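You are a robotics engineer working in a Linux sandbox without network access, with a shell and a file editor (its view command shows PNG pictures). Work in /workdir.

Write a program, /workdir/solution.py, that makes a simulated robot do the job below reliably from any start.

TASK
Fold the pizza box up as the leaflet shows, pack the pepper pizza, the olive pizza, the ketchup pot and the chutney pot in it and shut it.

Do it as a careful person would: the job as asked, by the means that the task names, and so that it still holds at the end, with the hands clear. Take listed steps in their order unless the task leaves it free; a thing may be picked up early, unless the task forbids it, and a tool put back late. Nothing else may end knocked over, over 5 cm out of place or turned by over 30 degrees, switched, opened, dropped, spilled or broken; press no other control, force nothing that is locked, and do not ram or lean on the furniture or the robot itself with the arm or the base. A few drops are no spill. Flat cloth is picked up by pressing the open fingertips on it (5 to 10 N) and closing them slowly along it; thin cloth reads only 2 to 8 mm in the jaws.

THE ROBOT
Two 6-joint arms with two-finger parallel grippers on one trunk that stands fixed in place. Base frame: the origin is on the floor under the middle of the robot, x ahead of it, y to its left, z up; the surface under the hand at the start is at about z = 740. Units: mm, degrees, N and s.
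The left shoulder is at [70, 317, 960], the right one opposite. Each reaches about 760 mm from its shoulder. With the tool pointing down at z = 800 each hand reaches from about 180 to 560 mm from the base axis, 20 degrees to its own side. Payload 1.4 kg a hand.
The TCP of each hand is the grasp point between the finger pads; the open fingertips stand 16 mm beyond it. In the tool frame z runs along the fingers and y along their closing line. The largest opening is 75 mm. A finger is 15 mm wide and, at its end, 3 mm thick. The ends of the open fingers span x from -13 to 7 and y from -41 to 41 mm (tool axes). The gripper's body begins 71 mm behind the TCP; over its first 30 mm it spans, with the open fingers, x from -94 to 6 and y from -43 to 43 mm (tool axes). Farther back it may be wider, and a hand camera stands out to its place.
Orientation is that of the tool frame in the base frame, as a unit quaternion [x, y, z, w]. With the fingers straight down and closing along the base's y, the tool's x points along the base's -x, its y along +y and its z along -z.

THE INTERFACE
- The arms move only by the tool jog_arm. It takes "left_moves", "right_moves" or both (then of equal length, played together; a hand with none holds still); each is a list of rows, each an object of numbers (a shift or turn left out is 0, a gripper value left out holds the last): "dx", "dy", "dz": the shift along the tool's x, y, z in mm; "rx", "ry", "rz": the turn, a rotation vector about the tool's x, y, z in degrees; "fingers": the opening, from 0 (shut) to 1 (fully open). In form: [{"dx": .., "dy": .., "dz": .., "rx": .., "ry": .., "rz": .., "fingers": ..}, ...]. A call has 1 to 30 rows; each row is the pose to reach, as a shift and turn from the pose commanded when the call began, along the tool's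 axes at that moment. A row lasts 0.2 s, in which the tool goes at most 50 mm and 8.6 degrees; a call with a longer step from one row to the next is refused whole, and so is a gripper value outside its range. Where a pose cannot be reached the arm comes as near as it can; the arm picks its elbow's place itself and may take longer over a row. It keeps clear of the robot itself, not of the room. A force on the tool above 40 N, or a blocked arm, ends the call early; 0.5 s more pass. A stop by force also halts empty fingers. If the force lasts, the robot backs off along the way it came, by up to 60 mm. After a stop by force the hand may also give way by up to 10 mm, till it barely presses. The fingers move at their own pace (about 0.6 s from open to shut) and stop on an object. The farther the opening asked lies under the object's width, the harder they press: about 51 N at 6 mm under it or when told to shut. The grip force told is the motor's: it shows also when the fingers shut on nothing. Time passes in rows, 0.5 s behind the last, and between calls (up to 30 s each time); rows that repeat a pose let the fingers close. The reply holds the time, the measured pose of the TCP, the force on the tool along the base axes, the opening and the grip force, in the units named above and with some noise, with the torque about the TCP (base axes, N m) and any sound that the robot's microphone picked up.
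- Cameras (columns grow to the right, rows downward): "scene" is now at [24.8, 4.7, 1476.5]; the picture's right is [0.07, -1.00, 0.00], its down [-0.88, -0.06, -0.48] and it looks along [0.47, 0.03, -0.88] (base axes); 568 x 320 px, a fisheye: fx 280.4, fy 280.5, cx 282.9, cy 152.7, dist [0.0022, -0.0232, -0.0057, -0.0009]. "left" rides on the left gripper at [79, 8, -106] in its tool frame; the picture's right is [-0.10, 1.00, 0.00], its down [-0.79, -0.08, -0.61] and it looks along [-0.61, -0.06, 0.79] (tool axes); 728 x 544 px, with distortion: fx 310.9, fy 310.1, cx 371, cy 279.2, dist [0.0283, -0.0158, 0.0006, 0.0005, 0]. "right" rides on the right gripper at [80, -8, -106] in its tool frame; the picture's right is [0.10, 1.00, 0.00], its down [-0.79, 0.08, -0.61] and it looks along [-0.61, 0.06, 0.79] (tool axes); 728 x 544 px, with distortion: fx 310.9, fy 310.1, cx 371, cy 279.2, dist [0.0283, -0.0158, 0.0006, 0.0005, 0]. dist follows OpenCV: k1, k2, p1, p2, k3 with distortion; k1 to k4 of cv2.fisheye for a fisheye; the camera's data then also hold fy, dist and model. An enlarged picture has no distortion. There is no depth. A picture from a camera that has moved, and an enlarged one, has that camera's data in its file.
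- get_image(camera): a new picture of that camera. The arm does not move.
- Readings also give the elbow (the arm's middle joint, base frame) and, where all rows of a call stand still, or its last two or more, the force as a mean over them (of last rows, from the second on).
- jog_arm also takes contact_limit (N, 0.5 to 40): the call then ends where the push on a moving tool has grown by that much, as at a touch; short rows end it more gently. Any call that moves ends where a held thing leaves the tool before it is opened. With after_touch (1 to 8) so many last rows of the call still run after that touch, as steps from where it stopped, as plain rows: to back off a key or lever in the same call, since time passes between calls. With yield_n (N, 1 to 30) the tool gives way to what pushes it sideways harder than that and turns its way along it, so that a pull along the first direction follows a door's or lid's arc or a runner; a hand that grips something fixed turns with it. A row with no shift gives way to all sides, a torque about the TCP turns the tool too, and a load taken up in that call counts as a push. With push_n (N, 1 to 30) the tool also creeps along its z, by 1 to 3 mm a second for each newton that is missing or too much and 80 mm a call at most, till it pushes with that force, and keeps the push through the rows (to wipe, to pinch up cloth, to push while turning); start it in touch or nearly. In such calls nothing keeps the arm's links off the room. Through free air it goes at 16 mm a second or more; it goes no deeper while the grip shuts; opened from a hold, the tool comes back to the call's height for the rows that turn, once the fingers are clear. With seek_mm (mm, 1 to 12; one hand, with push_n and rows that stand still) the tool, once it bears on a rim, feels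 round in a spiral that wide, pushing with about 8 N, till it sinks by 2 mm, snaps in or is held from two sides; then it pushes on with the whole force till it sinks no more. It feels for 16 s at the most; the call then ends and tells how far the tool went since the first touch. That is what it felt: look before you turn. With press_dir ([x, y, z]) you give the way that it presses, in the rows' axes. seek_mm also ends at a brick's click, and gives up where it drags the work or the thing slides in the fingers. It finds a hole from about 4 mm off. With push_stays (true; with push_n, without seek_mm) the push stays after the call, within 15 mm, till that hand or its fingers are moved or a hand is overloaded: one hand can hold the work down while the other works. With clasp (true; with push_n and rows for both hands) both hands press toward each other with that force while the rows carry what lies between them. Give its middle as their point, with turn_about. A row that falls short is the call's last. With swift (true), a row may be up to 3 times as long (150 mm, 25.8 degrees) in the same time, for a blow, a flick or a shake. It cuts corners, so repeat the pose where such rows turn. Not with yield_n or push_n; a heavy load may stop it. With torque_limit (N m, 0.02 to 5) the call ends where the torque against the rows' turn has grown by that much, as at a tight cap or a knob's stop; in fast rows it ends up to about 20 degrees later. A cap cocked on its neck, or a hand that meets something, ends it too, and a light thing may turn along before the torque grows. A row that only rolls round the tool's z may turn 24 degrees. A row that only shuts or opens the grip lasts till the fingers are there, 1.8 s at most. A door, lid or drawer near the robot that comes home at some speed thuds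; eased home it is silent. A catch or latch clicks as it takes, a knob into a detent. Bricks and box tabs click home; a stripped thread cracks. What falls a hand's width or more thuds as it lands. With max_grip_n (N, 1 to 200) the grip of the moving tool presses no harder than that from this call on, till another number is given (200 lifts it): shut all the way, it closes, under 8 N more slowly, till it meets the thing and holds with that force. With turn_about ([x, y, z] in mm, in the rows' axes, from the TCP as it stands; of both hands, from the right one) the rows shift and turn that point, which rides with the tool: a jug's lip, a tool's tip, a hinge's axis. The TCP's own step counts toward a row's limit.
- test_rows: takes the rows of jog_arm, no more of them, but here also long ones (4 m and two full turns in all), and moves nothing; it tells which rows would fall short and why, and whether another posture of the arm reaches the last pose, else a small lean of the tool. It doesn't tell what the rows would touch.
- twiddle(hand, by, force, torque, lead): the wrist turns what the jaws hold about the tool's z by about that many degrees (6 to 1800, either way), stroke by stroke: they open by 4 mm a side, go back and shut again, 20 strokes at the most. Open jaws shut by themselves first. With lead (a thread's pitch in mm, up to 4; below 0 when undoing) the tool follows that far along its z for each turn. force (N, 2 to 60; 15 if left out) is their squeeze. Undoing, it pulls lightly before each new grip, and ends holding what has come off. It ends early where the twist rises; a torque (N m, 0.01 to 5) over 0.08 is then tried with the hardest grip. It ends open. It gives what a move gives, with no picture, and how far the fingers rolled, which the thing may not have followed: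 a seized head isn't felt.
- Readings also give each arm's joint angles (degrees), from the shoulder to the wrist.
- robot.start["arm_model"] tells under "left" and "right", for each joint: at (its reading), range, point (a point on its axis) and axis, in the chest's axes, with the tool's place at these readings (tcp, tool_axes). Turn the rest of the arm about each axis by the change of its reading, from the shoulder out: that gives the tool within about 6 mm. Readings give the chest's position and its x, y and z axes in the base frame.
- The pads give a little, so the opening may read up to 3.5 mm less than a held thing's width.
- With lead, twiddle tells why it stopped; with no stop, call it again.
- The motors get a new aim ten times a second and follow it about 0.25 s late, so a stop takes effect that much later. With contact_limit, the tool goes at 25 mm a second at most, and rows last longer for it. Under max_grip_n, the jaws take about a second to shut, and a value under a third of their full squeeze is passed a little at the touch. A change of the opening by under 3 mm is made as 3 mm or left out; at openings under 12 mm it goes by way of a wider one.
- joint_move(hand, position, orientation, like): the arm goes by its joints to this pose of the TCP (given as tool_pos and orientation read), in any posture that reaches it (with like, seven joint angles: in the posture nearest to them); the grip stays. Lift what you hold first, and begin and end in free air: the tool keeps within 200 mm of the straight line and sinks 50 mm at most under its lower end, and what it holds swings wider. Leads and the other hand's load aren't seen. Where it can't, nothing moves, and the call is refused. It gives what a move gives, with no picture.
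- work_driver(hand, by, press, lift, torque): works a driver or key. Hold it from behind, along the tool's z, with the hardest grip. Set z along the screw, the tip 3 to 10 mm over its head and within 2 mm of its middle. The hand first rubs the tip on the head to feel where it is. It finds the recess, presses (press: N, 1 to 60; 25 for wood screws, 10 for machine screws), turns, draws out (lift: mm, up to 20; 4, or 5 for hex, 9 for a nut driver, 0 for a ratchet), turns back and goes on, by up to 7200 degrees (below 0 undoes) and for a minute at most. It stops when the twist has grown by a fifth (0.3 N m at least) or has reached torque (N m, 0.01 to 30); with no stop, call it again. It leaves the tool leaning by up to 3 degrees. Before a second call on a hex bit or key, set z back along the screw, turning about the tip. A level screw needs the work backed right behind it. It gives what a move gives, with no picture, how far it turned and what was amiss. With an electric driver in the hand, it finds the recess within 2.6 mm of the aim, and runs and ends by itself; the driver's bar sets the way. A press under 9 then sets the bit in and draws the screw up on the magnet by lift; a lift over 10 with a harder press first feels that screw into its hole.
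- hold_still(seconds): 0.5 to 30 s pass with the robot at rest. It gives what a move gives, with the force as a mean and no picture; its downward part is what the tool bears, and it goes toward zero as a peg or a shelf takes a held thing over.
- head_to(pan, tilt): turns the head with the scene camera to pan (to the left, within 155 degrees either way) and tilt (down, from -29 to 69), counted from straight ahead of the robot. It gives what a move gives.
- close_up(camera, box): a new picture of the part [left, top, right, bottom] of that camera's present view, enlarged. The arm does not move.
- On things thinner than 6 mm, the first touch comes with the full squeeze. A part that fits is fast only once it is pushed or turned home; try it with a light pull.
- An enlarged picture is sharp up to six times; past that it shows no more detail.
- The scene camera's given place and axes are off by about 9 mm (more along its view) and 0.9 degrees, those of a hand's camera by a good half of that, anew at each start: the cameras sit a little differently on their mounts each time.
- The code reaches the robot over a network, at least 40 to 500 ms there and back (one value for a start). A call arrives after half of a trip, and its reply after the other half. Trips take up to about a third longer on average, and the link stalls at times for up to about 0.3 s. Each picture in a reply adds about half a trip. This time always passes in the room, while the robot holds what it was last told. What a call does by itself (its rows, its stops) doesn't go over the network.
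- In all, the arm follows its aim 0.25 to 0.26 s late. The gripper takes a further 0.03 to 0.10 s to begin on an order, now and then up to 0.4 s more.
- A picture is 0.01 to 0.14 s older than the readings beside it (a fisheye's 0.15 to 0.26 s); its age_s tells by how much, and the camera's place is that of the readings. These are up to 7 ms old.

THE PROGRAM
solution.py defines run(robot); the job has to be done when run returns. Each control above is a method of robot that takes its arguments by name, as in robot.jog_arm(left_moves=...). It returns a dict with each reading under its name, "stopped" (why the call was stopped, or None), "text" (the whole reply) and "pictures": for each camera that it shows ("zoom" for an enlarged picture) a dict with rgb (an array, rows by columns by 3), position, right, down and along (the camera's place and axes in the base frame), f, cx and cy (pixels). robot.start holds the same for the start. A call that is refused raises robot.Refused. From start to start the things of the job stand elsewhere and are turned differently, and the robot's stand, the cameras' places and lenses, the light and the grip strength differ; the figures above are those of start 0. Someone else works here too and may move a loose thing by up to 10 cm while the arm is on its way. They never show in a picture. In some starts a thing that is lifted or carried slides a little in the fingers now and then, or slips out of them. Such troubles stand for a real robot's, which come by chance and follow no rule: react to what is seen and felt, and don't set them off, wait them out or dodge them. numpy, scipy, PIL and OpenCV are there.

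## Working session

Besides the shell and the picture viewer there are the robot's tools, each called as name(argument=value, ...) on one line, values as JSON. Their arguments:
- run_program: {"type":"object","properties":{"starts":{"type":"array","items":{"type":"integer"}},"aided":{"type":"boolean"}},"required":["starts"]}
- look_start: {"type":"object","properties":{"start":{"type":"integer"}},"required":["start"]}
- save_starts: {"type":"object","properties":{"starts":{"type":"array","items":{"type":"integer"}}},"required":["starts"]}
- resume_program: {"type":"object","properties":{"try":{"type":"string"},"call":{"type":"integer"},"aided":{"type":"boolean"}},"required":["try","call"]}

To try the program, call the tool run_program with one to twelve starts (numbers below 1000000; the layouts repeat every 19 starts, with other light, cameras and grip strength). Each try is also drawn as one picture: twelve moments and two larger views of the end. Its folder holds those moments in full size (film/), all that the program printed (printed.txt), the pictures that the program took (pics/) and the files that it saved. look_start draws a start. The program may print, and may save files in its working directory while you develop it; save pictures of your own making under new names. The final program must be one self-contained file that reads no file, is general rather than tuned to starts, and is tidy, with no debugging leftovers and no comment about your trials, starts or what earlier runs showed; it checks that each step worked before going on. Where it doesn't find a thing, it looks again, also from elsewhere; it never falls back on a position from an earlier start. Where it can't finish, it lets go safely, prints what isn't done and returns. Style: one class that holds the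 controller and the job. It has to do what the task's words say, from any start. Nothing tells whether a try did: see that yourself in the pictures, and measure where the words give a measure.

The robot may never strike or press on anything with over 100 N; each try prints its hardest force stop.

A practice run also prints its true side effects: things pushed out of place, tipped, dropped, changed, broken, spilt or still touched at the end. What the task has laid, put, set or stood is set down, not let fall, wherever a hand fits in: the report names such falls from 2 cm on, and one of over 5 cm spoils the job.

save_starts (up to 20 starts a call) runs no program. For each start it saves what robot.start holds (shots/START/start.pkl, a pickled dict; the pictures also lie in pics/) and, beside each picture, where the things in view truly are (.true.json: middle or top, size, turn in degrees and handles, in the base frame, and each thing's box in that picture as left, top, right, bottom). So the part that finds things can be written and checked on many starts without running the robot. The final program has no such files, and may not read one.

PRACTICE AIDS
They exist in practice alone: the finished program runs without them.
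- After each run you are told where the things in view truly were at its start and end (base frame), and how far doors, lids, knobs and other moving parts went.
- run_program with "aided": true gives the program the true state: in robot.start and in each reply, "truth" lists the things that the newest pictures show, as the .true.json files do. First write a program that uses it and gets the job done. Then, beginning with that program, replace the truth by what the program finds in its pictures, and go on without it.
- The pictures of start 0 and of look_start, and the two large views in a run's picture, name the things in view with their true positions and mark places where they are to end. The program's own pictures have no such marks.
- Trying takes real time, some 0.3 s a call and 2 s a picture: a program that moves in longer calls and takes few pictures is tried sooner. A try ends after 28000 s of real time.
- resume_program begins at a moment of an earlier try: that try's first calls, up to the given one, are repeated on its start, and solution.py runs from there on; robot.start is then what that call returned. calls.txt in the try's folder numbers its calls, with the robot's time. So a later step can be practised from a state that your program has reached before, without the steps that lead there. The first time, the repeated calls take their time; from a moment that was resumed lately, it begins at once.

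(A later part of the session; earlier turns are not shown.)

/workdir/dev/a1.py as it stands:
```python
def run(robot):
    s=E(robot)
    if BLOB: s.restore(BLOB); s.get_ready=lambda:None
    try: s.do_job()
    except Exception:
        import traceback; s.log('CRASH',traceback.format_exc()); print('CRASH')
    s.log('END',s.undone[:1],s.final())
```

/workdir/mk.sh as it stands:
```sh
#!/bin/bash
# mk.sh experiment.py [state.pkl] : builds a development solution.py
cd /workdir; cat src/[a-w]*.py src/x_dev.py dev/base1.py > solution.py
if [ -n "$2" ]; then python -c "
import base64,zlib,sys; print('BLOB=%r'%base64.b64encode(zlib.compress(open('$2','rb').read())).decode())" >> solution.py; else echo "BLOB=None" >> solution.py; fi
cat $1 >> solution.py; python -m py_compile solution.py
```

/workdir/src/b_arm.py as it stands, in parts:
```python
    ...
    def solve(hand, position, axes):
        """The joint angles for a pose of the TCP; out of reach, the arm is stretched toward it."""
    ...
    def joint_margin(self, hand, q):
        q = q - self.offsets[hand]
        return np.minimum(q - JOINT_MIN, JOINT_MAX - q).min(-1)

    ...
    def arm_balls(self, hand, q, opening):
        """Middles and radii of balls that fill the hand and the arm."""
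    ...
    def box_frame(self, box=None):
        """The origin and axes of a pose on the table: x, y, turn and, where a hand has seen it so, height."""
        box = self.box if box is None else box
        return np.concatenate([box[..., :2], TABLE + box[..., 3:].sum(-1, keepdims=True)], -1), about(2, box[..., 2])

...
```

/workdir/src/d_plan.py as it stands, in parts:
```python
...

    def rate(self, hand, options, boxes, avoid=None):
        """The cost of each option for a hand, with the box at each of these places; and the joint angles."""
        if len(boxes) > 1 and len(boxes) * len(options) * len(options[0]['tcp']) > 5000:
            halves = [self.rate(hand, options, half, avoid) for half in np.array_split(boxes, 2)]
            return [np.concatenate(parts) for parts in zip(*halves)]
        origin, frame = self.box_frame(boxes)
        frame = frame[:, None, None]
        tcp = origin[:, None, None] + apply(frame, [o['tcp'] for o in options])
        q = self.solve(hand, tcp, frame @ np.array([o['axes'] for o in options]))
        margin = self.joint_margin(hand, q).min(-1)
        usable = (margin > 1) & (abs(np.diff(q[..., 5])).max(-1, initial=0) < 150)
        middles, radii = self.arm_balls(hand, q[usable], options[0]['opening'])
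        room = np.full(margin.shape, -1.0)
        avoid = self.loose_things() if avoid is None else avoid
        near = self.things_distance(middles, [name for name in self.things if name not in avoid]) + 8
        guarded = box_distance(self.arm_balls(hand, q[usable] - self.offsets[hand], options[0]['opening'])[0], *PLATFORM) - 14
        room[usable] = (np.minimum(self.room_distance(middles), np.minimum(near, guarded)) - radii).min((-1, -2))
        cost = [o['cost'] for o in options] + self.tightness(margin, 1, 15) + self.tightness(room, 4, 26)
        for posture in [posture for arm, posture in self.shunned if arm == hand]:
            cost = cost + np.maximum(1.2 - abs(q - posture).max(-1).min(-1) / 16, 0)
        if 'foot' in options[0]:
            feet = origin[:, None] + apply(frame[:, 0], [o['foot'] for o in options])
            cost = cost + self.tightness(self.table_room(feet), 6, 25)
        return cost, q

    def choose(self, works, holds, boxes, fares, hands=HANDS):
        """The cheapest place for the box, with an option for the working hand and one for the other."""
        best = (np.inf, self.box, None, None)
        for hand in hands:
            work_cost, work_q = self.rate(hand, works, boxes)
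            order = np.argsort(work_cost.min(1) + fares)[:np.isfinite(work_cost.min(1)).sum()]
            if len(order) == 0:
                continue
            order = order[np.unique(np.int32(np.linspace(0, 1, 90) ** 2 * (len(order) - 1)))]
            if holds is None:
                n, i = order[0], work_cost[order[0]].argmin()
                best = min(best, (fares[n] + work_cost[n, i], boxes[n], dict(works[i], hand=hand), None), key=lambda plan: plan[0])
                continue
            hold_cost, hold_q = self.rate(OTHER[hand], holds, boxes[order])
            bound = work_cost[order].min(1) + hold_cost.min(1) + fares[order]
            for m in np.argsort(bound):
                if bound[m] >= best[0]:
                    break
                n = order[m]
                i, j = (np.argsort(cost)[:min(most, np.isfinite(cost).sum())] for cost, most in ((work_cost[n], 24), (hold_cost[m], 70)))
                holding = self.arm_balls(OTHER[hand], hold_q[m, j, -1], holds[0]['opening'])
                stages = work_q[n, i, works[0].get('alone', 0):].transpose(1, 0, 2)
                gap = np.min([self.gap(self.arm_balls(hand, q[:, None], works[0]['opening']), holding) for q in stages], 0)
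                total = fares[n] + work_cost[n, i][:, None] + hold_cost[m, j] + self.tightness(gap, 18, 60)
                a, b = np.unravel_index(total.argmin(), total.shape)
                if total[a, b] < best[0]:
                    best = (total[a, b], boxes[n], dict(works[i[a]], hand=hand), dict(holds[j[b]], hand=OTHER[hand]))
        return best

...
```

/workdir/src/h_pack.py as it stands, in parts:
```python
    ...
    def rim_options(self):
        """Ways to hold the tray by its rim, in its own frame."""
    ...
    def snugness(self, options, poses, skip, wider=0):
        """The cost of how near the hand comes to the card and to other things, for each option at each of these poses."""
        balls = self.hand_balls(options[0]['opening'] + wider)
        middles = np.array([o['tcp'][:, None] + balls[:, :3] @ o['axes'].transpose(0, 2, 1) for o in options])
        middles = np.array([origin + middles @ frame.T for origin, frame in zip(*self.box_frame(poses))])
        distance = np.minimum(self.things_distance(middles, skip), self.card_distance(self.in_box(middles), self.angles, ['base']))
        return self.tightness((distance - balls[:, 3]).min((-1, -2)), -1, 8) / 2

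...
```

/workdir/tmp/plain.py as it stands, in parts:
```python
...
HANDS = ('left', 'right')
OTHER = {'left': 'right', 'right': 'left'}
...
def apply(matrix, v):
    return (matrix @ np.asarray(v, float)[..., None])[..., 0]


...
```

```bash
cd /workdir && cat src/b_arm.py
```

```text
    # ---------------------------------------------------------------- kinematics

    @staticmethod
    def chain(hand, q):
        """The TCP, the tool's axes, and the shoulder, elbow, wrist and roll joints at the joint angles q."""
        s = MIRROR[hand]
        frame = about(2, s * q[..., 0])
        joints = [vec(60, -300 * s, 960) + 20 * frame[..., 0]]
        pitches = np.cumsum(q[..., 1:4], -1) - [0, ELBOW_BEND, 0]
        for i, length in enumerate((UPPER_ARM, FOREARM, WRIST)):
            link = frame @ about(1, pitches[..., i])
            joints.append(joints[-1] + length * link[..., 2])
        axes = link @ about(0, s * (q[..., 4] - 90)) @ about(2, s * q[..., 5])
        return joints[-1] + axes @ WRIST_TO_TCP, axes, joints

    @staticmethod
    def solve(hand, position, axes):
        """The joint angles for a pose of the TCP; out of reach, the arm is stretched toward it."""
        s = MIRROR[hand]
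        w = position - axes @ WRIST_TO_TCP - vec(60, -300 * s, 960)
        swing = np.degrees(np.arctan2(w[..., 1], w[..., 0]))
        m = about(2, -swing) @ axes
        pitch = np.degrees(np.arctan2(m[..., 0, 2], m[..., 2, 2])) % 360
        yaw = np.degrees(np.arcsin(np.clip(-m[..., 1, 2], -1, 1)))
        n = about(0, -yaw) @ about(1, -pitch) @ m
        roll = np.degrees(np.arctan2(n[..., 1, 0], n[..., 0, 0]))
        c, sn = cos_sin(pitch)
        r, z = np.hypot(w[..., 0], w[..., 1]) - 20 - WRIST * sn, w[..., 2] - WRIST * c
        bend = np.arccos(np.clip((r * r + z * z - UPPER_ARM ** 2 - FOREARM ** 2) / (2 * UPPER_ARM * FOREARM), -1, 1))
        shoulder = np.degrees(np.arctan2(r, z) - np.arctan2(FOREARM * np.sin(bend), UPPER_ARM + FOREARM * np.cos(bend)))
        elbow = np.degrees(bend) + ELBOW_BEND
        return np.stack([s * swing, shoulder, elbow, pitch - shoulder - elbow, 90 + s * yaw, s * roll], -1)

    def joint_margin(self, hand, q):
        q = q - self.offsets[hand]
        return np.minimum(q - JOINT_MIN, JOINT_MAX - q).min(-1)

    def read_pose(self, hand):
        return vec(*self.reading[hand + '_tool_pos']), Rotation.from_quat(self.reading[hand + '_orientation']).as_matrix()

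    def joints(self, hand):
        """The true joint angles, by the readings and the calibration."""
        return self.solve(hand, *self.read_pose(hand)) + self.offsets[hand]

    def aimed_joints(self, hand):
        return self.solve(hand, *self.aim[hand]) + self.offsets[hand] - self.trim[hand]

    def pose(self, hand):
        return self.chain(hand, self.joints(hand))[:2]

    def force(self, hand):
        return vec(*self.reading[hand + '_contact_force'])

    def spring(self, hand, q, point, force):
        """How far the soft joints must be aimed past q for a point of the tool to push with this force."""
        position, axes, _ = self.chain(hand, q + np.vstack([np.zeros(6), 0.01 * np.eye(6)]))
        moved = position + axes @ point
        torque = (moved[1:] - moved[0]) @ force / np.radians(0.01) / 1000
        return np.clip(np.degrees(torque / STIFFNESS), -9.5, 9.5)

    # ---------------------------------------------------------------- motion

    def call(self, control, **arguments):
        reply = getattr(self.robot, control)(**arguments)
        if 'left_tool_pos' in reply:
            self.reading = reply
        self.heard += str(reply.get('heard', ''))
        return reply

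    def play(self, paths, **options):
        """Plays rows of true joint angles and opening (7 numbers each), for one hand or for both together.
        Gives why it ended early, or None, and the number of rows that are done."""
        count = max(len(path) for path in paths.values())
        for first in range(0, count, 30):
            moves, ends = {}, {}
            for hand, path in paths.items():
                rows = np.asarray(path)[np.minimum(np.arange(first, min(first + 30, count)), len(path) - 1)]
                position, axes, _ = self.chain(hand, rows[:, :6] - self.offsets[hand] + self.trim[hand])
                origin, frame = self.aim[hand]
                values = np.c_[(position - origin) @ frame, turn_vector(frame.T @ axes), np.clip(rows[:, 6] / OPEN, 0, 1)]
                moves[hand + '_moves'] = [dict(zip(('dx', 'dy', 'dz', 'rx', 'ry', 'rz', 'fingers'), row))
                                          for row in values.tolist()]
                ends[hand] = (position[-1], axes[-1]), rows[-1, 6]
                self.adrift[hand] |= np.diff(np.r_[self.opening[hand], rows[:, 6]]).max() > 0.5
            reply = self.call('jog_arm', **moves, **options)
            short = [f'{key}: {reply[key]}' for key in reply if 'hand out of reach' in key]
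            stopped = reply['stopped'] or ''.join(short)
            for hand, (aim, opening) in ends.items():
                self.aim[hand] = self.read_pose(hand) if stopped else aim
                self.opening[hand] = opening
                self.adrift[hand] |= bool(short)
            if stopped:
                row = re.search(r'row (\d+)', stopped)
                return stopped, first + (int(row[1]) if row else 0)
        return None, count

    def anchor(self, hand):
        """Makes sure of the commanded pose, from which the rows count: letting go of a thing shifts it."""
        if not self.adrift[hand]:
            return
        position, axes = self.read_pose(hand)
        try:
            self.call('joint_move', hand=hand, position=position.tolist(), like=self.reading[hand + '_joint angles'],
                      orientation=Rotation.from_matrix(axes).as_quat().tolist())
            self.adrift[hand], self.aim[hand] = False, (position, axes)
        except self.robot.Refused:
            pass

    def rows_through(self, hand, waypoints, step=45.0, spin=8.0):
        """Rows from the present aim through the waypoints, straight in the joints between them."""
        rows = [np.r_[self.aimed_joints(hand), self.opening[hand]]]
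        for waypoint in waypoints:
            for count in itertools.count(1):
                part = np.linspace(rows[-1], waypoint, count + 1)
                position, axes, _ = self.chain(hand, part[:, :6])
                turns = np.linalg.norm(turn_vector(axes[:-1].transpose(0, 2, 1) @ axes[1:]), axis=1)
                if np.linalg.norm(np.diff(position, axis=0), axis=1).max() <= step and turns.max() <= spin:
                    break
            rows += list(part[1:])
        return rows[1:]

    def waypoint(self, hand, place, axes, opening=None, finger=0, force=(0, 0, 0)):
        """Joint angles and opening that put a fingertip (-1, 1, or 0 for between them) at a place, pushing."""
        opening = self.opening[hand] if opening is None else opening
        point = vec(0, finger * opening / 2, TIP)
        q = self.solve(hand, place - axes @ point, axes)
        return np.r_[q + self.spring(hand, q, point, vec(*force)), opening]

    def fingertip(self, hand, finger=0):
        position, axes = self.pose(hand)
        return position + axes @ vec(0, finger * self.reading[hand + '_grip_width'] / 2, TIP)

    def move(self, waypoints, step=12.0, rest=0, holding=False, **options):
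        """Moves each hand through its waypoints; a stop by force is trouble. Tells whether a hold has lasted."""
        paths = {hand: self.rows_through(hand, points, step) for hand, points in waypoints.items()}
        paths = {hand: path + path[-1:] * rest for hand, path in paths.items()}
        for _ in range(5):
            stopped, done = self.play(paths, **options)
            if not stopped or holding and 'left the tool' in stopped:
                return not stopped
            if 'left the tool' not in stopped and 'out of reach' not in stopped:
                break
            paths = {hand: self.rows_through(hand, path[done:] or path[-1:]) for hand, path in paths.items()}
        raise Trouble(f'the arm was stopped: {stopped}')

    def bear_down(self, hand, row, finger, force):
        """Trims the aim till the fingertip presses down with this force."""
        for _ in range(3):
            lacking = force - self.force(hand)[2]
            if abs(lacking) < 3.5:
                break
            tip = vec(0, finger * row[6] / 2, TIP)
            self.trim[hand] = self.trim[hand] + self.spring(hand, row[:6], tip, -np.clip(lacking, -10, 10) * Z)
            self.move({hand: [row]})

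    def settle(self, hand, goal, step=20.0):
        """Goes to a waypoint in free air and trims the aim till the joints have got there."""
        self.anchor(hand)
        self.move({hand: [goal]}, step)
        for _ in range(6):
            lacking = goal[:6] - self.joints(hand)
            if np.linalg.norm(self.chain(hand, goal[:6])[0] - self.pose(hand)[0]) < 1.5 and abs(lacking).max() < 1.2:
                break
            self.trim[hand] = np.clip(self.trim[hand] + 0.8 * lacking, -3, 3)
            self.move({hand: [goal]})

    # ---------------------------------------------------------------- keeping clear

    @staticmethod
    def hand_balls(opening):
        fingers = FINGER_BALLS + [0, opening / 2, 0, 0]
        return np.vstack([fingers, fingers * [1, -1, 1, 1], HAND_BALLS])

    def arm_balls(self, hand, q, opening):
        """Middles and radii of balls that fill the hand and the arm."""
        position, axes, (shoulder, elbow, wrist, roll) = self.chain(hand, q)
        balls = self.hand_balls(opening)
        across = unit(np.cross(wrist - elbow, elbow - shoulder))
        knee = elbow + 58 * np.cross(across, wrist - elbow) / FOREARM + 14 * (wrist - elbow) / FOREARM
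        links = [roll + 66 * np.cross(across, roll - wrist) / WRIST, (wrist + roll) / 2, wrist, 0.75 * wrist + 0.25 * knee,
                 (wrist + knee) / 2, 0.25 * wrist + 0.75 * knee, knee, elbow, (2 * elbow + shoulder) / 3, (elbow + 2 * shoulder) / 3]
        middles = position[..., None, :] + balls[:, :3] @ np.swapaxes(axes, -1, -2)
        return np.concatenate([middles, np.stack(links, -2)], -2), np.r_[balls[:, 3], LINK_RADII]

    def room_distance(self, points):
        """Distance from the platform, the leaflet and whatever else stands on the table."""
        distance = box_distance(points, *PLATFORM)
        for origin, yaw, low, high, lean in self.obstacles.values():
            local = (points - origin) @ about(2, yaw)
            d = box_distance(local, low, high)
            if lean:
                c, s = cos_sin(lean)
                d = np.maximum(d, local[..., 2] * s - (local[..., 1] - low[1]) * c)
            distance = np.minimum(distance, d)
        return distance

    def things_distance(self, points, skip=(), things=None):
        """Distance from the tray, the pizzas and the pots."""
        distance = np.full(points.shape[:-1], 1e3)
        for name, pose in (self.things if things is None else things).items():
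            if name not in skip:
                size = vec(*SIZES[name.split()[-1]])
                origin, frame = self.box_frame(pose)
                local = (points - origin) @ frame
                if name.endswith('pot'):
                    local[..., 0], local[..., 1] = np.hypot(local[..., 0], local[..., 1]), 0
                low, high = size * [-0.5, -0.5, 0], size * [0.5, 0.5, 1] + FLOOR * Z * (name != 'tray')
                distance = np.minimum(distance, box_distance(local, low, high))
        return distance

    def card_distance(self, points, angles, skip=()):
        """Distance of points in the box frame from the box's panels."""
        distance = np.full(points.shape[:-1], 1e3)
        for name, (axes, shift) in self.panel_frames(angles).items():
            if name not in skip:
                outline = np.array(PANELS[name][3])
                low, high = np.r_[outline.min(0), 0], np.r_[outline.max(0), CARD]
                distance = np.minimum(distance, box_distance((points - shift) @ axes, low, high))
        return distance

    @staticmethod
    def gap(first, second):
        """The least room between the balls of the two arms."""
        a, ra, b, rb = (np.float32(part) for part in (first[0], first[1] + ARM_MARGINS, second[0], second[1] + ARM_MARGINS))
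        squares = (a * a).sum(-1)[..., :, None] + (b * b).sum(-1)[..., None, :] - 2 * a @ np.swapaxes(b, -1, -2)
        return (np.sqrt(np.maximum(squares, 0)) - ra[:, None] - rb).min((-1, -2))

    def clearance(self, hand, q, opening):
        """How far the arm stays from everything at these joint angles, beyond what the other arm needs."""
        middles, radii = self.arm_balls(hand, q, opening)
        other = self.arm_balls(OTHER[hand], self.joints(OTHER[hand]), self.opening[OTHER[hand]])
        distance = np.minimum(self.room_distance(middles), np.minimum(self.things_distance(middles), middles[..., 2] - TABLE) - 12)
        if self.box is None:
            distance = np.minimum(distance, middles[..., 2] - TABLE - 100)
        else:
            distance = np.minimum(distance, self.card_distance(self.in_box(middles), self.angles) - 12)
        return np.minimum((distance - radii).min(-1), self.gap((middles, radii), other) - 25)

    def route(self, hand, goal, opening):
        """Waypoints through free air to the goal's joint angles."""
        ends = np.array([self.aimed_joints(hand), goal])
        width = max(opening, self.opening[hand])
        at_ends = self.clearance(hand, ends, width)
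        places = self.chain(hand, ends)[0]
        even = np.linspace(0, 1, 10)[1:]
        shares = np.array([even ** 1.7, even, even, 1 - (1 - even) ** 1.7])[..., None]

        def shortfalls(vias):
            corners = np.concatenate([np.tile(ends[0], (len(vias), 1, 1)), vias, np.tile(goal, (len(vias), 1, 1))], 1)
            steps = np.diff(corners, axis=1)
            q = corners[:, :-1, None] + steps[:, :, None] * shares
            away = np.linalg.norm(self.chain(hand, q)[0][..., None, :] - places, axis=-1)
            wanted = np.minimum((at_ends - 3 + 0.2 * away).min(-1), 30)
            return np.maximum(wanted - self.clearance(hand, q, width), 0), np.linalg.norm(steps, axis=-1)

        best = ends[0] + (goal - ends[0]) * vec(0.2, 0.5, 0.8)[:, None]
        if shortfalls(best[None])[0].max() == 0:
            return [goal]
        for number in range(24):
            noise = self.random.normal(size=(30, 3, 6)) + self.random.normal(size=(30, 1, 6))
            vias = best + noise * [8, 10, 12, 14, 10, 10] * self.random.uniform(0.1, 1.3, (30, 1, 1))
            vias[0], vias[1:8, :, 1] = best, vias[1:8, :, 1] - (15 if number == 0 else 0)
            vias = np.clip(vias, JOINT_MIN + self.offsets[hand] + 4, JOINT_MAX + self.offsets[hand] - 4)
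            lacking, lengths = shortfalls(vias)
            worst = lacking.max((1, 2))
            chosen = np.argmin(30 * worst + (lacking.mean(2) * lengths).sum(1) + lengths.sum(1))
            best = vias[chosen]
            if worst[chosen] < number / 4:
                break
        if worst[chosen] > 20:
            raise Trouble(f'no free way for the {hand} arm')
        return list(best) + [goal]

    def travel(self, hand, goal, rest=0):
        """Goes through free air to a waypoint."""
        self.trim[hand] = np.zeros(6)
        self.anchor(hand)
        self.move({hand: [np.r_[q, goal[6]] for q in self.route(hand, goal[:6], goal[6])]}, 45, rest)

    def park(self, *hands):
        for hand in hands:
            if abs(self.aimed_joints(hand) - PARKED).max() > 8:
                self.travel(hand, np.r_[PARKED, OPEN])

    # ---------------------------------------------------------------- the box's shape

    def box_frame(self, box=None):
        """The origin and axes of a pose on the table: x, y, turn and, where a hand has seen it so, height."""
        box = self.box if box is None else box
        return np.concatenate([box[..., :2], TABLE + box[..., 3:].sum(-1, keepdims=True)], -1), about(2, box[..., 2])

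    def in_box(self, points):
        origin, axes = self.box_frame()
        return (points - origin) @ axes

    def in_room(self, points):
        origin, axes = self.box_frame()
        return origin + np.asarray(points, float) @ axes.T

    @staticmethod
    def panel_frames(angles):
        """For each panel, the turn and shift that take it from the flat blank to its folded place."""
        shape = np.shape(angles['lid'])
        frames = {'base': (np.tile(np.eye(3), shape + (1, 1)), np.zeros(shape + (3,)))}
        for name, (parent, crease, axis, _) in PANELS.items():
            if parent:
                axes, shift = frames[parent]
                pivot, fold = vec(*crease, CARD / 2), about(abs(axis).argmax(), axis.sum() * angles[name])
                frames[name] = axes @ fold, shift + apply(axes, pivot - fold @ pivot)
        return frames

    @staticmethod
    def border_points(spacing=5.0):
        """Points round all panels of the flat blank: their panels, places and outward directions, and the panels
        whose creases they lie on (0 at a cut edge)."""
        borders = []
        loops = [(number, panel[3], 1) for number, panel in enumerate(PANELS.values())] + [(0, SLOT, -1), (0, mirrored(SLOT), -1)]
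        for number, outline, sign in loops:
            for a, b in zip(np.array(outline), np.roll(outline, -1, 0)):
                count = max(1, int(np.linalg.norm(b - a) / spacing))
                points = a + (b - a) * (np.arange(count)[:, None] + 0.5) / count
                normal = sign * unit(b - a)[::-1] * [1, -1]
                creases = np.max([inside(panel[3], points + 0.7 * normal) * (other != number) * max(other, number)
                                  for other, panel in enumerate(PANELS.values())], 0)
                borders += [(number, np.r_[point, CARD / 2], np.r_[normal, 0], crease) for point, crease in zip(points, creases)]
        return [np.array(column) for column in zip(*borders)]
```

```bash
cd /workdir && grep -n "self.rate(" src/*.py tmp/fake.py | cut -c1-220
```

```text
src/d_plan.py:33:            halves = [self.rate(hand, options, half, avoid) for half in np.array_split(boxes, 2)]
src/d_plan.py:59:            work_cost, work_q = self.rate(hand, works, boxes)
src/d_plan.py:68:            hold_cost, hold_q = self.rate(OTHER[hand], holds, boxes[order])
src/g_slide.py:28:            cost, q = self.rate(hand, options, boxes)
src/h_pack.py:58:            cost, q = self.rate(hand, self.rim_options(), tray + moves, ())
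src/h_pack.py:80:                pick, put = (self.rate(hand, options, np.array(poses), ())[0] for poses in (picks, puts))
src/h_pack.py:102:            cost, q = self.rate(hand, options, np.linspace(start, goal, 3), ())
src/h_pack.py:156:            cost, q = self.rate(hand, options, poses, ())
```

```bash
cd /workdir && python - <<'E'
p='src/d_plan.py'; s=open(p).read()
a=s.index("    def rate(self"); b=s.index("        margin = self.joint_margin(hand, q).min(-1)")
s=s[:a]+'''    def postures(self, hand, options, boxes):
        """The joint angles at each stage of each option, with the box at each of these places."""
        origin, frame = self.box_frame(boxes)
        frame = frame[:, None, None]
        tcp = origin[:, None, None] + apply(frame, [o['tcp'] for o in options])
        return self.solve(hand, tcp, frame @ np.array([o['axes'] for o in options]))

    def rate(self, hand, options, boxes, avoid=None):
        """The cost of each option for a hand, with the box at each of these places."""
        if len(boxes) > 1 and len(boxes) * len(options) * len(options[0]['tcp']) > 8000:
            return np.concatenate([self.rate(hand, options, half, avoid) for half in np.array_split(boxes, 2)])
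        q = self.postures(hand, options, boxes)
'''+s[b:]
s=s.replace("""            feet = origin[:, None] + apply(frame[:, 0], [o['foot'] for o in options])
""","""            origin, frame = self.box_frame(boxes[:, None])
            feet = origin + apply(frame, [o['foot'] for o in options])
""").replace("        return cost, q\n","        return cost\n")
s=s.replace("work_cost, work_q = self.rate(hand, works, boxes)","work_cost = self.rate(hand, works, boxes)")
s=s.replace("hold_cost, hold_q = self.rate(OTHER[hand], holds, boxes[order])","hold_cost = self.rate(OTHER[hand], holds, boxes[order])")
s=s.replace("""                holding = self.arm_balls(OTHER[hand], hold_q[m, j, -1], holds[0]['opening'])
                stages = work_q[n, i, works[0].get('alone', 0):].transpose(1, 0, 2)
""","""                holding = self.arm_balls(OTHER[hand], self.postures(OTHER[hand], [holds[k] for k in j], boxes[[n]])[0, :, -1], holds[0]['opening'])
                stages = self.postures(hand, [works[k] for k in i], boxes[[n]])[0, :, works[0].get('alone', 0):].transpose(1, 0, 2)
""")
open(p,'w').write(s)
E
cat src/g_slide.py src/h_pack.py
```

```text
    # ---------------------------------------------------------------- sliding the box

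    def grip_options(self, sides, ys):
        """Ways to take an upright side from above."""
        options = []
        for side, y, lean, flip in itertools.product(sides, ys, (-32, -16, 0, 16, 32), (1, -1)):
            angle, sign = self.angles[side + ' side'], SIDES[side]
            place = self.on_panel(side + ' side', (sign * 131, y, CARD / 2))
            if angle > 55 and self.things_distance(self.in_room(place - sign * 18 * X)) > 4:
                axes = self.tool_axes(-sign * X, min(90 - angle, 5), lean, flip)
                options.append(self.option(axes, [place + 55 * Z, place], 30, cost=(lean / 60) ** 2, spot=place, side=side))
        skip = [name for name in PANELS if name.endswith('side') or self.lies_flat(name, self.angles) or abs(self.angles[name]) < 20 and name.endswith('ear')]
        return self.clear_of_card(options, self.angles, skip, 4) if options else []

    def drag_options(self):
        """Ways to press both open fingertips on the base of the flat blank."""
        return [self.option(about(2, roll) @ self.tool_axes(Y, 0, lean), [(x, y, 60), (x, y, CARD)], OPEN, cost=1 + (lean / 30) ** 2,
                            spot=vec(x, y, CARD), foot=vec(x, y, 0))
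                for x, y, roll, lean in itertools.product((-40, 40), (-40, 50), range(0, 360, 45), (-20, 0, 20))]

    def slide(self, goal):
        """Slides the box over the table toward a new place: by one of its sides, or the flat blank under the fingertips."""
        boxes = self.slide_path(goal)
        options = self.grip_options(SIDES, (-55, 0, 55)) or self.drag_options()
        plans = []
        for hand in HANDS:
            cost, q = self.rate(hand, options, boxes)
            cost[1:][abs(np.diff(q[:, :, 1, 5], axis=0)) > 90] = np.inf
            total = np.maximum.accumulate(cost) + 2.0 * np.arange(9)[::-1, None]
            total[:2] = np.inf
            last, best = np.unravel_index(total.argmin(), total.shape)
            plans.append((total[last, best], last, dict(options[best], hand=hand)))
        cost, last, way = min(plans, key=lambda plan: plan[0])
        if not np.isfinite(cost):
            raise Trouble('no hand can move the box')
        hand, place, gripped = way['hand'], way['spot'], 'side' in way
        self.approach(way)
        frames = np.c_[self.resampled(boxes[:last + 1], 16), np.full(16, way['frame'][3])]
        frames[:, :3] += np.linspace(self.box - boxes[0], np.zeros(3), 16)
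        if gripped:
            self.settle(hand, self.stroke(way, place + 30 * Z))
            self.move({hand: [self.stroke(way, place), self.stroke(way, place, opening=0)]}, 12, rest=4, max_grip_n=25)
            self.move({hand: [self.stroke(dict(way, frame=frame), place + 3 * Z, opening=0) for frame in frames]}, 14)
        else:
            self.settle(hand, self.stroke(way, place + 10 * Z))
            self.move({hand: [self.stroke(way, place - 3 * Z)]}, 5)
            place = self.felt(way)
            self.move({hand: [self.stroke(dict(way, frame=frame), place, -10 * Z) for frame in frames]}, 10)
            end = dict(way, frame=frames[-1])
            self.move({hand: [self.stroke(end, place + (place - self.felt(end)) * [1, 1, 0], -10 * Z)]}, 10)
        way['frame'] = frames[-1]
        for frame in frames:
            self.set_box(frame)
        if gripped:
            self.settle(hand, self.stroke(way, place + Z, opening=0))
        self.move({hand: [self.stroke(way, place + Z)] * 3 + [self.stroke(way, place + 55 * Z)]}, 20)

    def shape_points(self, angles):
        """Points on the outlines of all panels, in the box frame."""
        points = np.vstack([shift + np.c_[outline, np.full(len(outline), CARD / 2)] @ axes.T
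                            for outline, (axes, shift) in zip(self.outlines, self.panel_frames(angles).values())])
        points = points[np.argsort(-np.linalg.norm(points - points.mean(0), axis=1))]
        return points[np.unique(np.round(points / [22, 22, 60]), axis=0, return_index=True)[1]]

    def box_room(self, boxes, angles):
        """How much room the box has at these places: from other things, and from falling off the table."""
        origin, frame = self.box_frame(boxes)
        points = origin[..., None, :] + self.shape_points(angles) @ np.swapaxes(frame, -1, -2)
        borne = origin[..., None, :] + BORNE @ np.swapaxes(frame, -1, -2)
        near = self.things_distance(points, [name for name in self.things if name not in self.loose_things()])
        return np.minimum(np.minimum(self.room_distance(points + 0.2 * (points - TABLE) * Z), near).min(-1), self.table_room(borne).min(-1))

    def table_room(self, points):
        pose, half = self.table
        return -box_distance((points[..., :2] - pose[:2]) @ about(2, pose[2])[:2, :2], -half, half)

    def slide_map(self):
        """A lattice of places round the box, the room that it has at each, and the fare for the cheapest slide there.
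        Without a side to take it by, it can't be turned."""
        turns = 8 if self.grip_options(SIDES, (-55, 0, 55)) else 0
        steps = np.stack(np.meshgrid(np.arange(-17, 18), np.arange(-17, 18), np.arange(-turns, turns + 1), indexing='ij'), -1)
        boxes = self.box + steps * LATTICE
        room = np.array([self.box_room(layer, self.angles) for layer in boxes])
        toll = np.where(room > min(room[17, 17, turns] - 2, -3), np.clip(16 - room, 0, 20) ** 2 / 400, np.inf)
        strides = np.linalg.norm(np.moveaxis(np.indices((3, 3, 3)) - 1, 0, -1) * [0.08, 0.08, 0.11], axis=-1)
        fares = np.where(steps.any(-1), np.inf, 0)
        for _ in range(45):
            fares = np.minimum(fares, grey_erosion(fares, structure=-strides, mode='nearest') + toll)
        return boxes, room, fares

    def slide_path(self, goal):
        """Nine places along the cheapest slide toward a goal."""
        boxes, _, fares = self.slide_map()
        index = np.array(np.unravel_index((np.linalg.norm((boxes - goal) / LATTICE, axis=-1) + np.where(fares < np.inf, 0, 1e4)).argmin(), fares.shape))
        path = [boxes[tuple(index)]]
        while fares[tuple(index)] > 0:
            around = np.clip(index + np.array(list(itertools.product((-1, 0, 1), repeat=3))), 0, np.subtract(fares.shape, 1))
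            index = around[fares[tuple(around.T)].argmin()]
            path.insert(0, boxes[tuple(index)])
        path = np.array(path + path[-1:] * (len(path) == 1))
        path[-1] += np.clip(goal - path[-1], -LATTICE / 2, LATTICE / 2)
        for _ in range(3):
            smooth = (path[:-2] + 2 * path[1:-1] + path[2:]) / 4
            roomy = self.box_room(smooth, self.angles) > np.minimum(self.box_room(path[1:-1], self.angles), 12) - 1
            path[1:-1][roomy] = smooth[roomy]
        return self.resampled(path, 9)

    @staticmethod
    def resampled(path, count):
        return np.transpose([np.interp(np.linspace(0, len(path) - 1, count), np.arange(len(path)), column) for column in path.T])

    def stands_well(self, shapes):
        """Whether the table bears the box where it is, with room for these shapes."""
        return self.table_room(self.in_room(BORNE)).min() >= 0 and all(self.box_room(self.box, angles) > 4 for angles in shapes)

    def placements(self, *shapes):
        """Places that the box can be slid to, with room for these shapes too, and the fare for each."""
        boxes, room, fares = self.slide_map()
        reached = np.flatnonzero((fares > 0) & (fares < np.inf) & (room > 2))
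        picks = self.random.choice(reached, min(1000, 12 * len(reached)))
        scatter = self.random.uniform(-0.5, 0.5, (len(picks), 3)) * LATTICE * (np.array(fares.shape) > 1)
        boxes, fares = np.vstack([self.box, boxes.reshape(-1, 3)[picks] + scatter]), np.r_[0, fares.ravel()[picks]]
        room = np.min([self.box_room(boxes, self.angles)] + [self.box_room(boxes, angles) - 3 for angles in shapes], 0)
        keep = np.r_[self.stands_well(shapes), room[1:] > 6]
        boxes, room, fares = boxes[keep], room[keep], fares[keep]
        return boxes, fares + (fares > 0) * (1.2 + np.maximum(abs(boxes[:, 1] + 60) - 170, 0) / 100 + np.maximum(25 - room, 0) / 15)

    # ---------------------------------------------------------------- packing

    @staticmethod
    def relative(pose, frame):
        """A pose on the table (x, y, turn), seen from another."""
        return np.r_[(pose[:2] - frame[:2]) @ about(2, frame[2])[:2, :2], pose[2] - frame[2]]

    @staticmethod
    def absolute(pose, frame):
        return np.r_[frame[:2] + about(2, frame[2])[:2, :2] @ pose[:2], frame[2] + pose[2]]

    def loose_things(self):
        """The things that aren't in the box."""
        return [name for name, pose in self.things.items() if name == 'tray' or abs(self.relative(pose, self.box)[:2]).max() > 90]

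    def grasp_options(self, name, step=30):
        """Ways to hold a pizza or a pot, in its own frame."""
        middle, depth, opening, step = (18, 7, 70, 180) if name.endswith('pizza') else (29, 12, 66, step)
        options = []
        for roll, lean in itertools.product(range(0, 360, step), LEANS):
            axes = about(2, roll) @ self.tool_axes(Y, 0, lean)
            place = middle * Z + axes @ vec(2, 0, depth)
            options.append(self.option(axes, [place + 70 * Z, place], opening, cost=(lean / 35) ** 2, spot=place, lean=lean))
        return options

    def rim_options(self):
        """Ways to hold the tray by its rim, in its own frame."""
        spots = [(sign * 73, y, -sign * X) for sign in (1, -1) for y in (-115, -37, 61)]
        spots += [(x, sign * 148, -sign * Y) for sign in (1, -1) for x in (-45, 0, 45)]
        things = {name: self.relative(pose, self.things['tray']) for name, pose in self.things.items()}
        balls, options = self.hand_balls(26), []
        for (x, y, inward), back, lean, flip in itertools.product(spots, (0, 18), (-32, -16, 0, 16, 32), (1, -1)):
            place, axes = vec(x, y, 6 + abs(lean) / 12), self.tool_axes(inward, back, lean, flip)
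            middles = place + (balls[:, :3] - TIP * Z) @ axes.T + TABLE * Z
            room = (self.things_distance(middles, ['tray'], things) - balls[:, 3]).min()
            if room > 0:
                cost = (lean / 60) ** 2 + back / 40 + self.tightness(room, 0, 10) / 3
                options.append(self.option(axes, [place + 55 * Z, place], 26, cost=cost, spot=place))
        return options

    def tray_outline(self, trays):
        x, y = np.meshgrid(np.linspace(-75, 75, 5), np.linspace(-150, 150, 9))
        origin, frame = self.box_frame(trays)
        return origin[..., None, :] + np.c_[x.ravel(), y.ravel(), np.full(x.size, 2)] @ np.swapaxes(frame, -1, -2)

    def tray_moves(self):
        """Places that the tray can be drawn to: their fares, and for the best holds their costs and the arm's balls on the way."""
        tray = self.things['tray']
        moves = np.array(list(itertools.product(np.arange(-300, 31, 30.0), np.arange(-270, 271, 30.0), (-50, -25, 0, 25, 50))))
        moves = moves[np.argsort(np.linalg.norm(moves, axis=1))]
        for share in (1, 0.6, 0.3):
            outline = self.tray_outline(tray + share * moves)
            room = np.minimum(self.room_distance(outline + 30 * Z), self.table_room(outline) + 55).min(-1)
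            moves = moves[room >= min(room[0] - 2 + 10 * share, 12)]
        costs, balls = [], []
        for hand in HANDS:
            cost, q = self.rate(hand, self.rim_options(), tray + moves, ())
            cost = np.where(abs(q[:, :, 1, 5] - q[0, :, 1, 5]) < 90, np.maximum(cost, cost[0]), np.inf)
            best = np.argsort(cost)[:, :5]
            costs.append(np.take_along_axis(cost, best, 1))
            balls.append(self.arm_balls(hand, np.linspace(q[0, best, 1], q[np.arange(len(q))[:, None], best, 1], 3, axis=2), 26))
        costs = np.concatenate(costs, 1) + 2.5 + np.linalg.norm(moves * [1, 1, 2.4], axis=1)[:, None] / 120
        costs[0] = 0
        keep = costs.min(1) < np.inf
        return tray + moves[keep], costs[keep], np.concatenate([middles for middles, _ in balls], 1)[keep], balls[0][1]

    def plan_packing(self, names):
        """Where the box and the tray have to stand for a hand to reach both. The first of the things counts most."""
        trays, rim_costs, rim_balls, radii = self.tray_moves()
        boxes, fares = self.placements()
        totals = rim_costs.min(1)[:, None] + fares
        for name in names:
            options, pose = self.grasp_options(name, 60), self.relative(self.things[name], trays[0])
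            picks = [self.absolute(pose, tray if (abs(pose[:2]) < [75, 150]).all() else trays[0]) for tray in trays]
            puts = [self.absolute(vec(*PLACES[name], 0), box) for box in boxes]
            cost = np.inf if name == names[0] else 4
            snug = self.snugness(options, self.absolute(vec(*PLACES[name], 0), self.box)[None], [name], -10)
            for hand in HANDS:
                pick, put = (self.rate(hand, options, np.array(poses), ())[0] for poses in (picks, puts))
                put += snug
                pick, put = (part.reshape(len(part), -1, len(LEANS)).min(1) for part in (pick, put))
                cost = np.minimum(cost, (pick[:, None] + put).min(-1))
            totals = totals + cost
        best = (totals[0].min(), boxes[totals[0].argmin()], trays[0])
        for m in np.argsort(totals[1:].min(1)) + 1:
            chosen = np.nonzero(totals[m] < best[0])[0]
            if len(chosen) == 0:
                break
            origin, frame = self.box_frame(boxes[chosen])
            tray_room, hand_room = (box_distance((points.reshape(-1, 3) - origin[:, None]) @ frame, *OPEN_BOX).reshape(-1, *points.shape[:-1])
                                    for points in (self.tray_outline(np.linspace(trays[0], trays[m], 4)[1:]), rim_balls[m]))
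            total = totals[m, chosen] + self.tightness(tray_room.min((1, 2)), 8, 28)
            total += (rim_costs[m] - rim_costs[m].min() + self.tightness((hand_room - radii).min((2, 3)), 3, 15)).min(1)
            best = min(best, (total.min(), boxes[chosen[total.argmin()]], trays[m]), key=lambda plan: plan[0])
        return best

    def draw_tray(self, goal):
        """Slides the tray by its rim."""
        start, options, plans = self.things['tray'], self.rim_options(), []
        for hand in HANDS:
            cost, q = self.rate(hand, options, np.linspace(start, goal, 3), ())
            cost = cost + self.snugness(options, np.linspace(start, goal, 3), self.things)
            cost = np.where(np.ptp(q[:, :, 1, 5], axis=0) < 90, cost.max(0), np.inf)
            plans.append((cost.min(), dict(options[cost.argmin()], hand=hand)))
        cost, way = min(plans, key=lambda plan: plan[0])
        if not np.isfinite(cost):
            raise Trouble('no hand can move the tray')
        hand, place = way['hand'], way['spot']

        def hold(tray, opening, height=0.0):
            return self.stroke(dict(way, frame=tray), place + height * Z, opening=opening)

        self.park(OTHER[hand])
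        self.travel(hand, hold(start, 26, 55), rest=2)
        start = self.sight(hand, 'tray')
        self.settle(hand, hold(start, 26, 18))
        self.move({hand: [hold(start, 26, -1)]}, 5, rest=2)
        lift = max(self.fingertip(hand)[2] - TABLE - place[2], 0)
        self.move({hand: [hold(start, 0, lift)]}, rest=6, max_grip_n=40)
        held = self.reading[hand + '_grip_width'] > 0.8
        if held:
            self.home = start if self.home is None else self.home
            self.move({hand: [hold(tray, 0, lift + 2.5) for tray in np.linspace(start, goal, 16)]}, 8, rest=2)
            for name, pose in self.things.items():
                if (abs(self.relative(pose, start)[:2]) < [75, 150]).all():
                    self.things[name] = self.absolute(self.relative(pose, start), goal)
            self.things['tray'] = goal
        end = goal if held else start
        self.move({hand: [hold(end, 18, lift + 1)] * 3 + [hold(end, 18, 55)]}, 15)

    def sight(self, hand, name):
        """The pose of the tray, a pizza or a pot as the hand over it sees it."""
        view, known = self.picture(hand), self.things[name]
        others = {other: self.things[other] for other in PLACES if other != name}
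        pose, score = self.find_tray(view, known, 50) if name == 'tray' else self.find_thing(view, name, known, 60, others)
        if score < (0.07 if name == 'tray' else LIKENESS) or abs(pose - known)[:2].max() > 25:
            raise Trouble(f'the {name} is not where it was')
        return np.r_[pose[:2], known[2] + (not name.endswith('pot')) * ((pose[2] - known[2] + 90) % 180 - 90)]

    def snugness(self, options, poses, skip, wider=0):
        """The cost of how near the hand comes to the card and to other things, for each option at each of these poses."""
        balls = self.hand_balls(options[0]['opening'] + wider)
        middles = np.array([o['tcp'][:, None] + balls[:, :3] @ o['axes'].transpose(0, 2, 1) for o in options])
        middles = np.array([origin + middles @ frame.T for origin, frame in zip(*self.box_frame(poses))])
        distance = np.minimum(self.things_distance(middles, skip), self.card_distance(self.in_box(middles), self.angles, ['base']))
        return self.tightness((distance - balls[:, 3]).min((-1, -2)), -1, 8) / 2

    def plan_carry(self, name):
        """The grasp for a thing, and its pose in the box."""
        options = self.grasp_options(name)
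        turns = (0, 180) if name.endswith('pizza') else range(0, 360, 30)
        poses = np.array([self.things[name]] + [self.absolute(vec(*PLACES[name], angle), self.box) for angle in turns])
        plans = []
        for hand in HANDS:
            cost, q = self.rate(hand, options, poses, ())
            cost[0] += self.snugness(options, poses[:1], [name, 'tray'])[0]
            cost[1:] += self.snugness(options, poses[1:], [name], -10)
            total = cost[0] + cost[1:] + abs(q[1:, :, 0, 5] - q[0, :, 0, 5]) / 300
            slot, best = np.unravel_index(total.argmin(), total.shape)
            plans.append((total[slot, best], dict(options[best], hand=hand), poses[1 + slot]))
        return min(plans, key=lambda plan: plan[0])

    def carry(self, name, way, goal):
        """Puts a thing into the box. Tells whether the hand kept it all the way."""
        hand, place, start = way['hand'], way['spot'], self.things[name]
        width, least = SIZES[name.split()[-1]][1], GRIPS[name.split()[-1]]

        def hold(pose, opening, height=0.0):
            return self.stroke(dict(way, frame=pose), place + height * Z, opening=opening)

        def holding():
            return width - 15 < self.reading[hand + '_grip_width'] < width + 8

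        self.park(OTHER[hand])
        self.travel(hand, hold(start, way['opening'], 70), rest=2)
        start = self.sight(hand, name)
        self.settle(hand, hold(start, way['opening'], 30))
        self.settle(hand, hold(start, way['opening']), 8)
        for limit in np.arange(4) * 0.8 + least:
            self.move({hand: [hold(start, 0)]}, rest=12 if limit == least else 5, max_grip_n=limit)
            if self.reading[hand + '_gripper_force'] > 0.88 * least:
                break
        if not holding():
            self.move({hand: [hold(start, way['opening'])] * 3 + [hold(start, way['opening'], 70)]})
            return False
        between = np.linspace(hold(start, 0, 68), hold(goal, 0, 68), 12)
        position, axes, _ = self.chain(hand, between[:, :6])
        level = axes[0]
        rows = []
        for tcp, tool in zip(np.linspace(position[0], position[-1], 12), axes):
            swing = np.degrees(np.arctan2(np.cross(level[:, 1], tool[:, 1])[2], level[:, 1] @ tool[:, 1]))
            rows.append(np.r_[self.solve(hand, tcp, about(2, swing) @ level), 0])
        kept = self.move({hand: rows}, 16, holding=True) and holding()
        if kept:
            self.settle(hand, hold(goal, 0, 40))
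            kept = self.move({hand: [hold(goal, 0, -1)]}, 5, rest=2, holding=True) and holding()
        here = np.r_[self.aimed_joints(hand), width + 10]
        self.move({hand: [here] * 4})
        self.anchor(hand)
        position, axes = self.pose(hand)
        self.move({hand: [np.r_[self.solve(hand, position + height * Z, axes), width + 10] for height in (15, 40, 70)]}, 15)
        if kept:
            self.things[name] = goal
        return kept
```

```bash
cd /workdir && python - <<'E'
p='src/g_slide.py'; s=open(p).read()
s=s.replace("cost, q = self.rate(hand, options, boxes)","cost, q = self.rate(hand, options, boxes), self.postures(hand, options, boxes)")
open(p,'w').write(s)
p='src/h_pack.py'; s=open(p).read()
s=s.replace("""        costs, balls = [], []
        for hand in HANDS:
            cost, q = self.rate(hand, self.rim_options(), tray + moves, ())
""","""        options, costs, balls = self.rim_options(), [], []
        for hand in HANDS:
            cost, q = self.rate(hand, options, tray + moves, ()), self.postures(hand, options, tray + moves)
""")
s=s.replace("self.rate(hand, options, np.array(poses), ())[0] for","self.rate(hand, options, np.array(poses), ()) for")
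s=s.replace("""        for hand in HANDS:
            cost, q = self.rate(hand, options, np.linspace(start, goal, 3), ())
            cost = cost + self.snugness(options, np.linspace(start, goal, 3), self.things)
            cost = np.where(np.ptp(q[:, :, 1, 5], axis=0) < 90, cost.max(0), np.inf)
""","""        trays = np.linspace(start, goal, 3)
        for hand in HANDS:
            cost = self.rate(hand, options, trays, ()) + self.snugness(options, trays, self.things)
            cost = np.where(np.ptp(self.postures(hand, options, trays)[:, :, 1, 5], axis=0) < 90, cost.max(0), np.inf)
""")
s=s.replace("cost, q = self.rate(hand, options, poses, ())","cost, q = self.rate(hand, options, poses, ()), self.postures(hand, options, poses)")
open(p,'w').write(s)
E
grep -n "self.rate(" src/*.py | cut -c1-200; ./mk.sh dev/a1.py && timeout 500 python tmp/q5.py; (timeout 570 python tmp/fake.py 7 > tmp/f7.txt 2>&1 &) ; timeout 400 python tmp/fake.py 9 2>&1 | tail -5 | cut -c1-200; tail -3 tmp/f7.txt | cut -c1-200
```

```text
src/d_plan.py:40:            return np.concatenate([self.rate(hand, options, half, avoid) for half in np.array_split(boxes, 2)])
src/d_plan.py:63:            work_cost = self.rate(hand, works, boxes)
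src/d_plan.py:72:            hold_cost = self.rate(OTHER[hand], holds, boxes[order])
src/g_slide.py:28:            cost, q = self.rate(hand, options, boxes), self.postures(hand, options, boxes)
src/h_pack.py:58:            cost, q = self.rate(hand, options, tray + moves, ()), self.postures(hand, options, tray + moves)
src/h_pack.py:80:                pick, put = (self.rate(hand, options, np.array(poses), ()) for poses in (picks, puts))
src/h_pack.py:103:            cost = self.rate(hand, options, trays, ()) + self.snugness(options, trays, self.things)
src/h_pack.py:156:            cost, q = self.rate(hand, options, poses, ()), self.postures(hand, options, poses)
loaded 94 MB 0.6 s
placements 915 115 MB 0.9 s
side 120 MB 10.4 s
straddle 120 MB 15.9 s
placements 762 120 MB 17.6 s
packing 154 MB 24.3 s
raise 154 MB 31.5 s
tuck 154 MB 38.5 s
== 9
10 [7 7s] plan fold the left side r{'lean': 0, 'flip': 1}  box [ 303. -124.  148.] cpu 27 [42 55s] plan fold the left side r{'back': 18, 'lean': 0, 'flip': 1} l{'spot': [15.0, -62.0, 3.0]} box [ 303. 
[1081 1782s] END ['shut the lid']  box[ 303. -124.  148.]
== 7
5 [17 24s] plan fold the right side r{'lean': 0, 'flip': -1}  box [ 449.6 -194.5  141. ] cpu 9 [51 72s] plan fold the right side l{'back': 32, 'lean': 0, 'flip': -1} r{'spot': [-15.0, 62.0, 3.0]} box 
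[978 1646s] END ['shut the lid']  box[ 432. -180.  141.]
```

```bash
cd /workdir && cp -r src src_ctx18 && ./mk.sh dev/a1.py && pgrep -fa fake.py; free -m | head -2
```

```text
               total        used        free      shared  buff/cache   available
Mem:            3984         376        3475          13         376        3608
```

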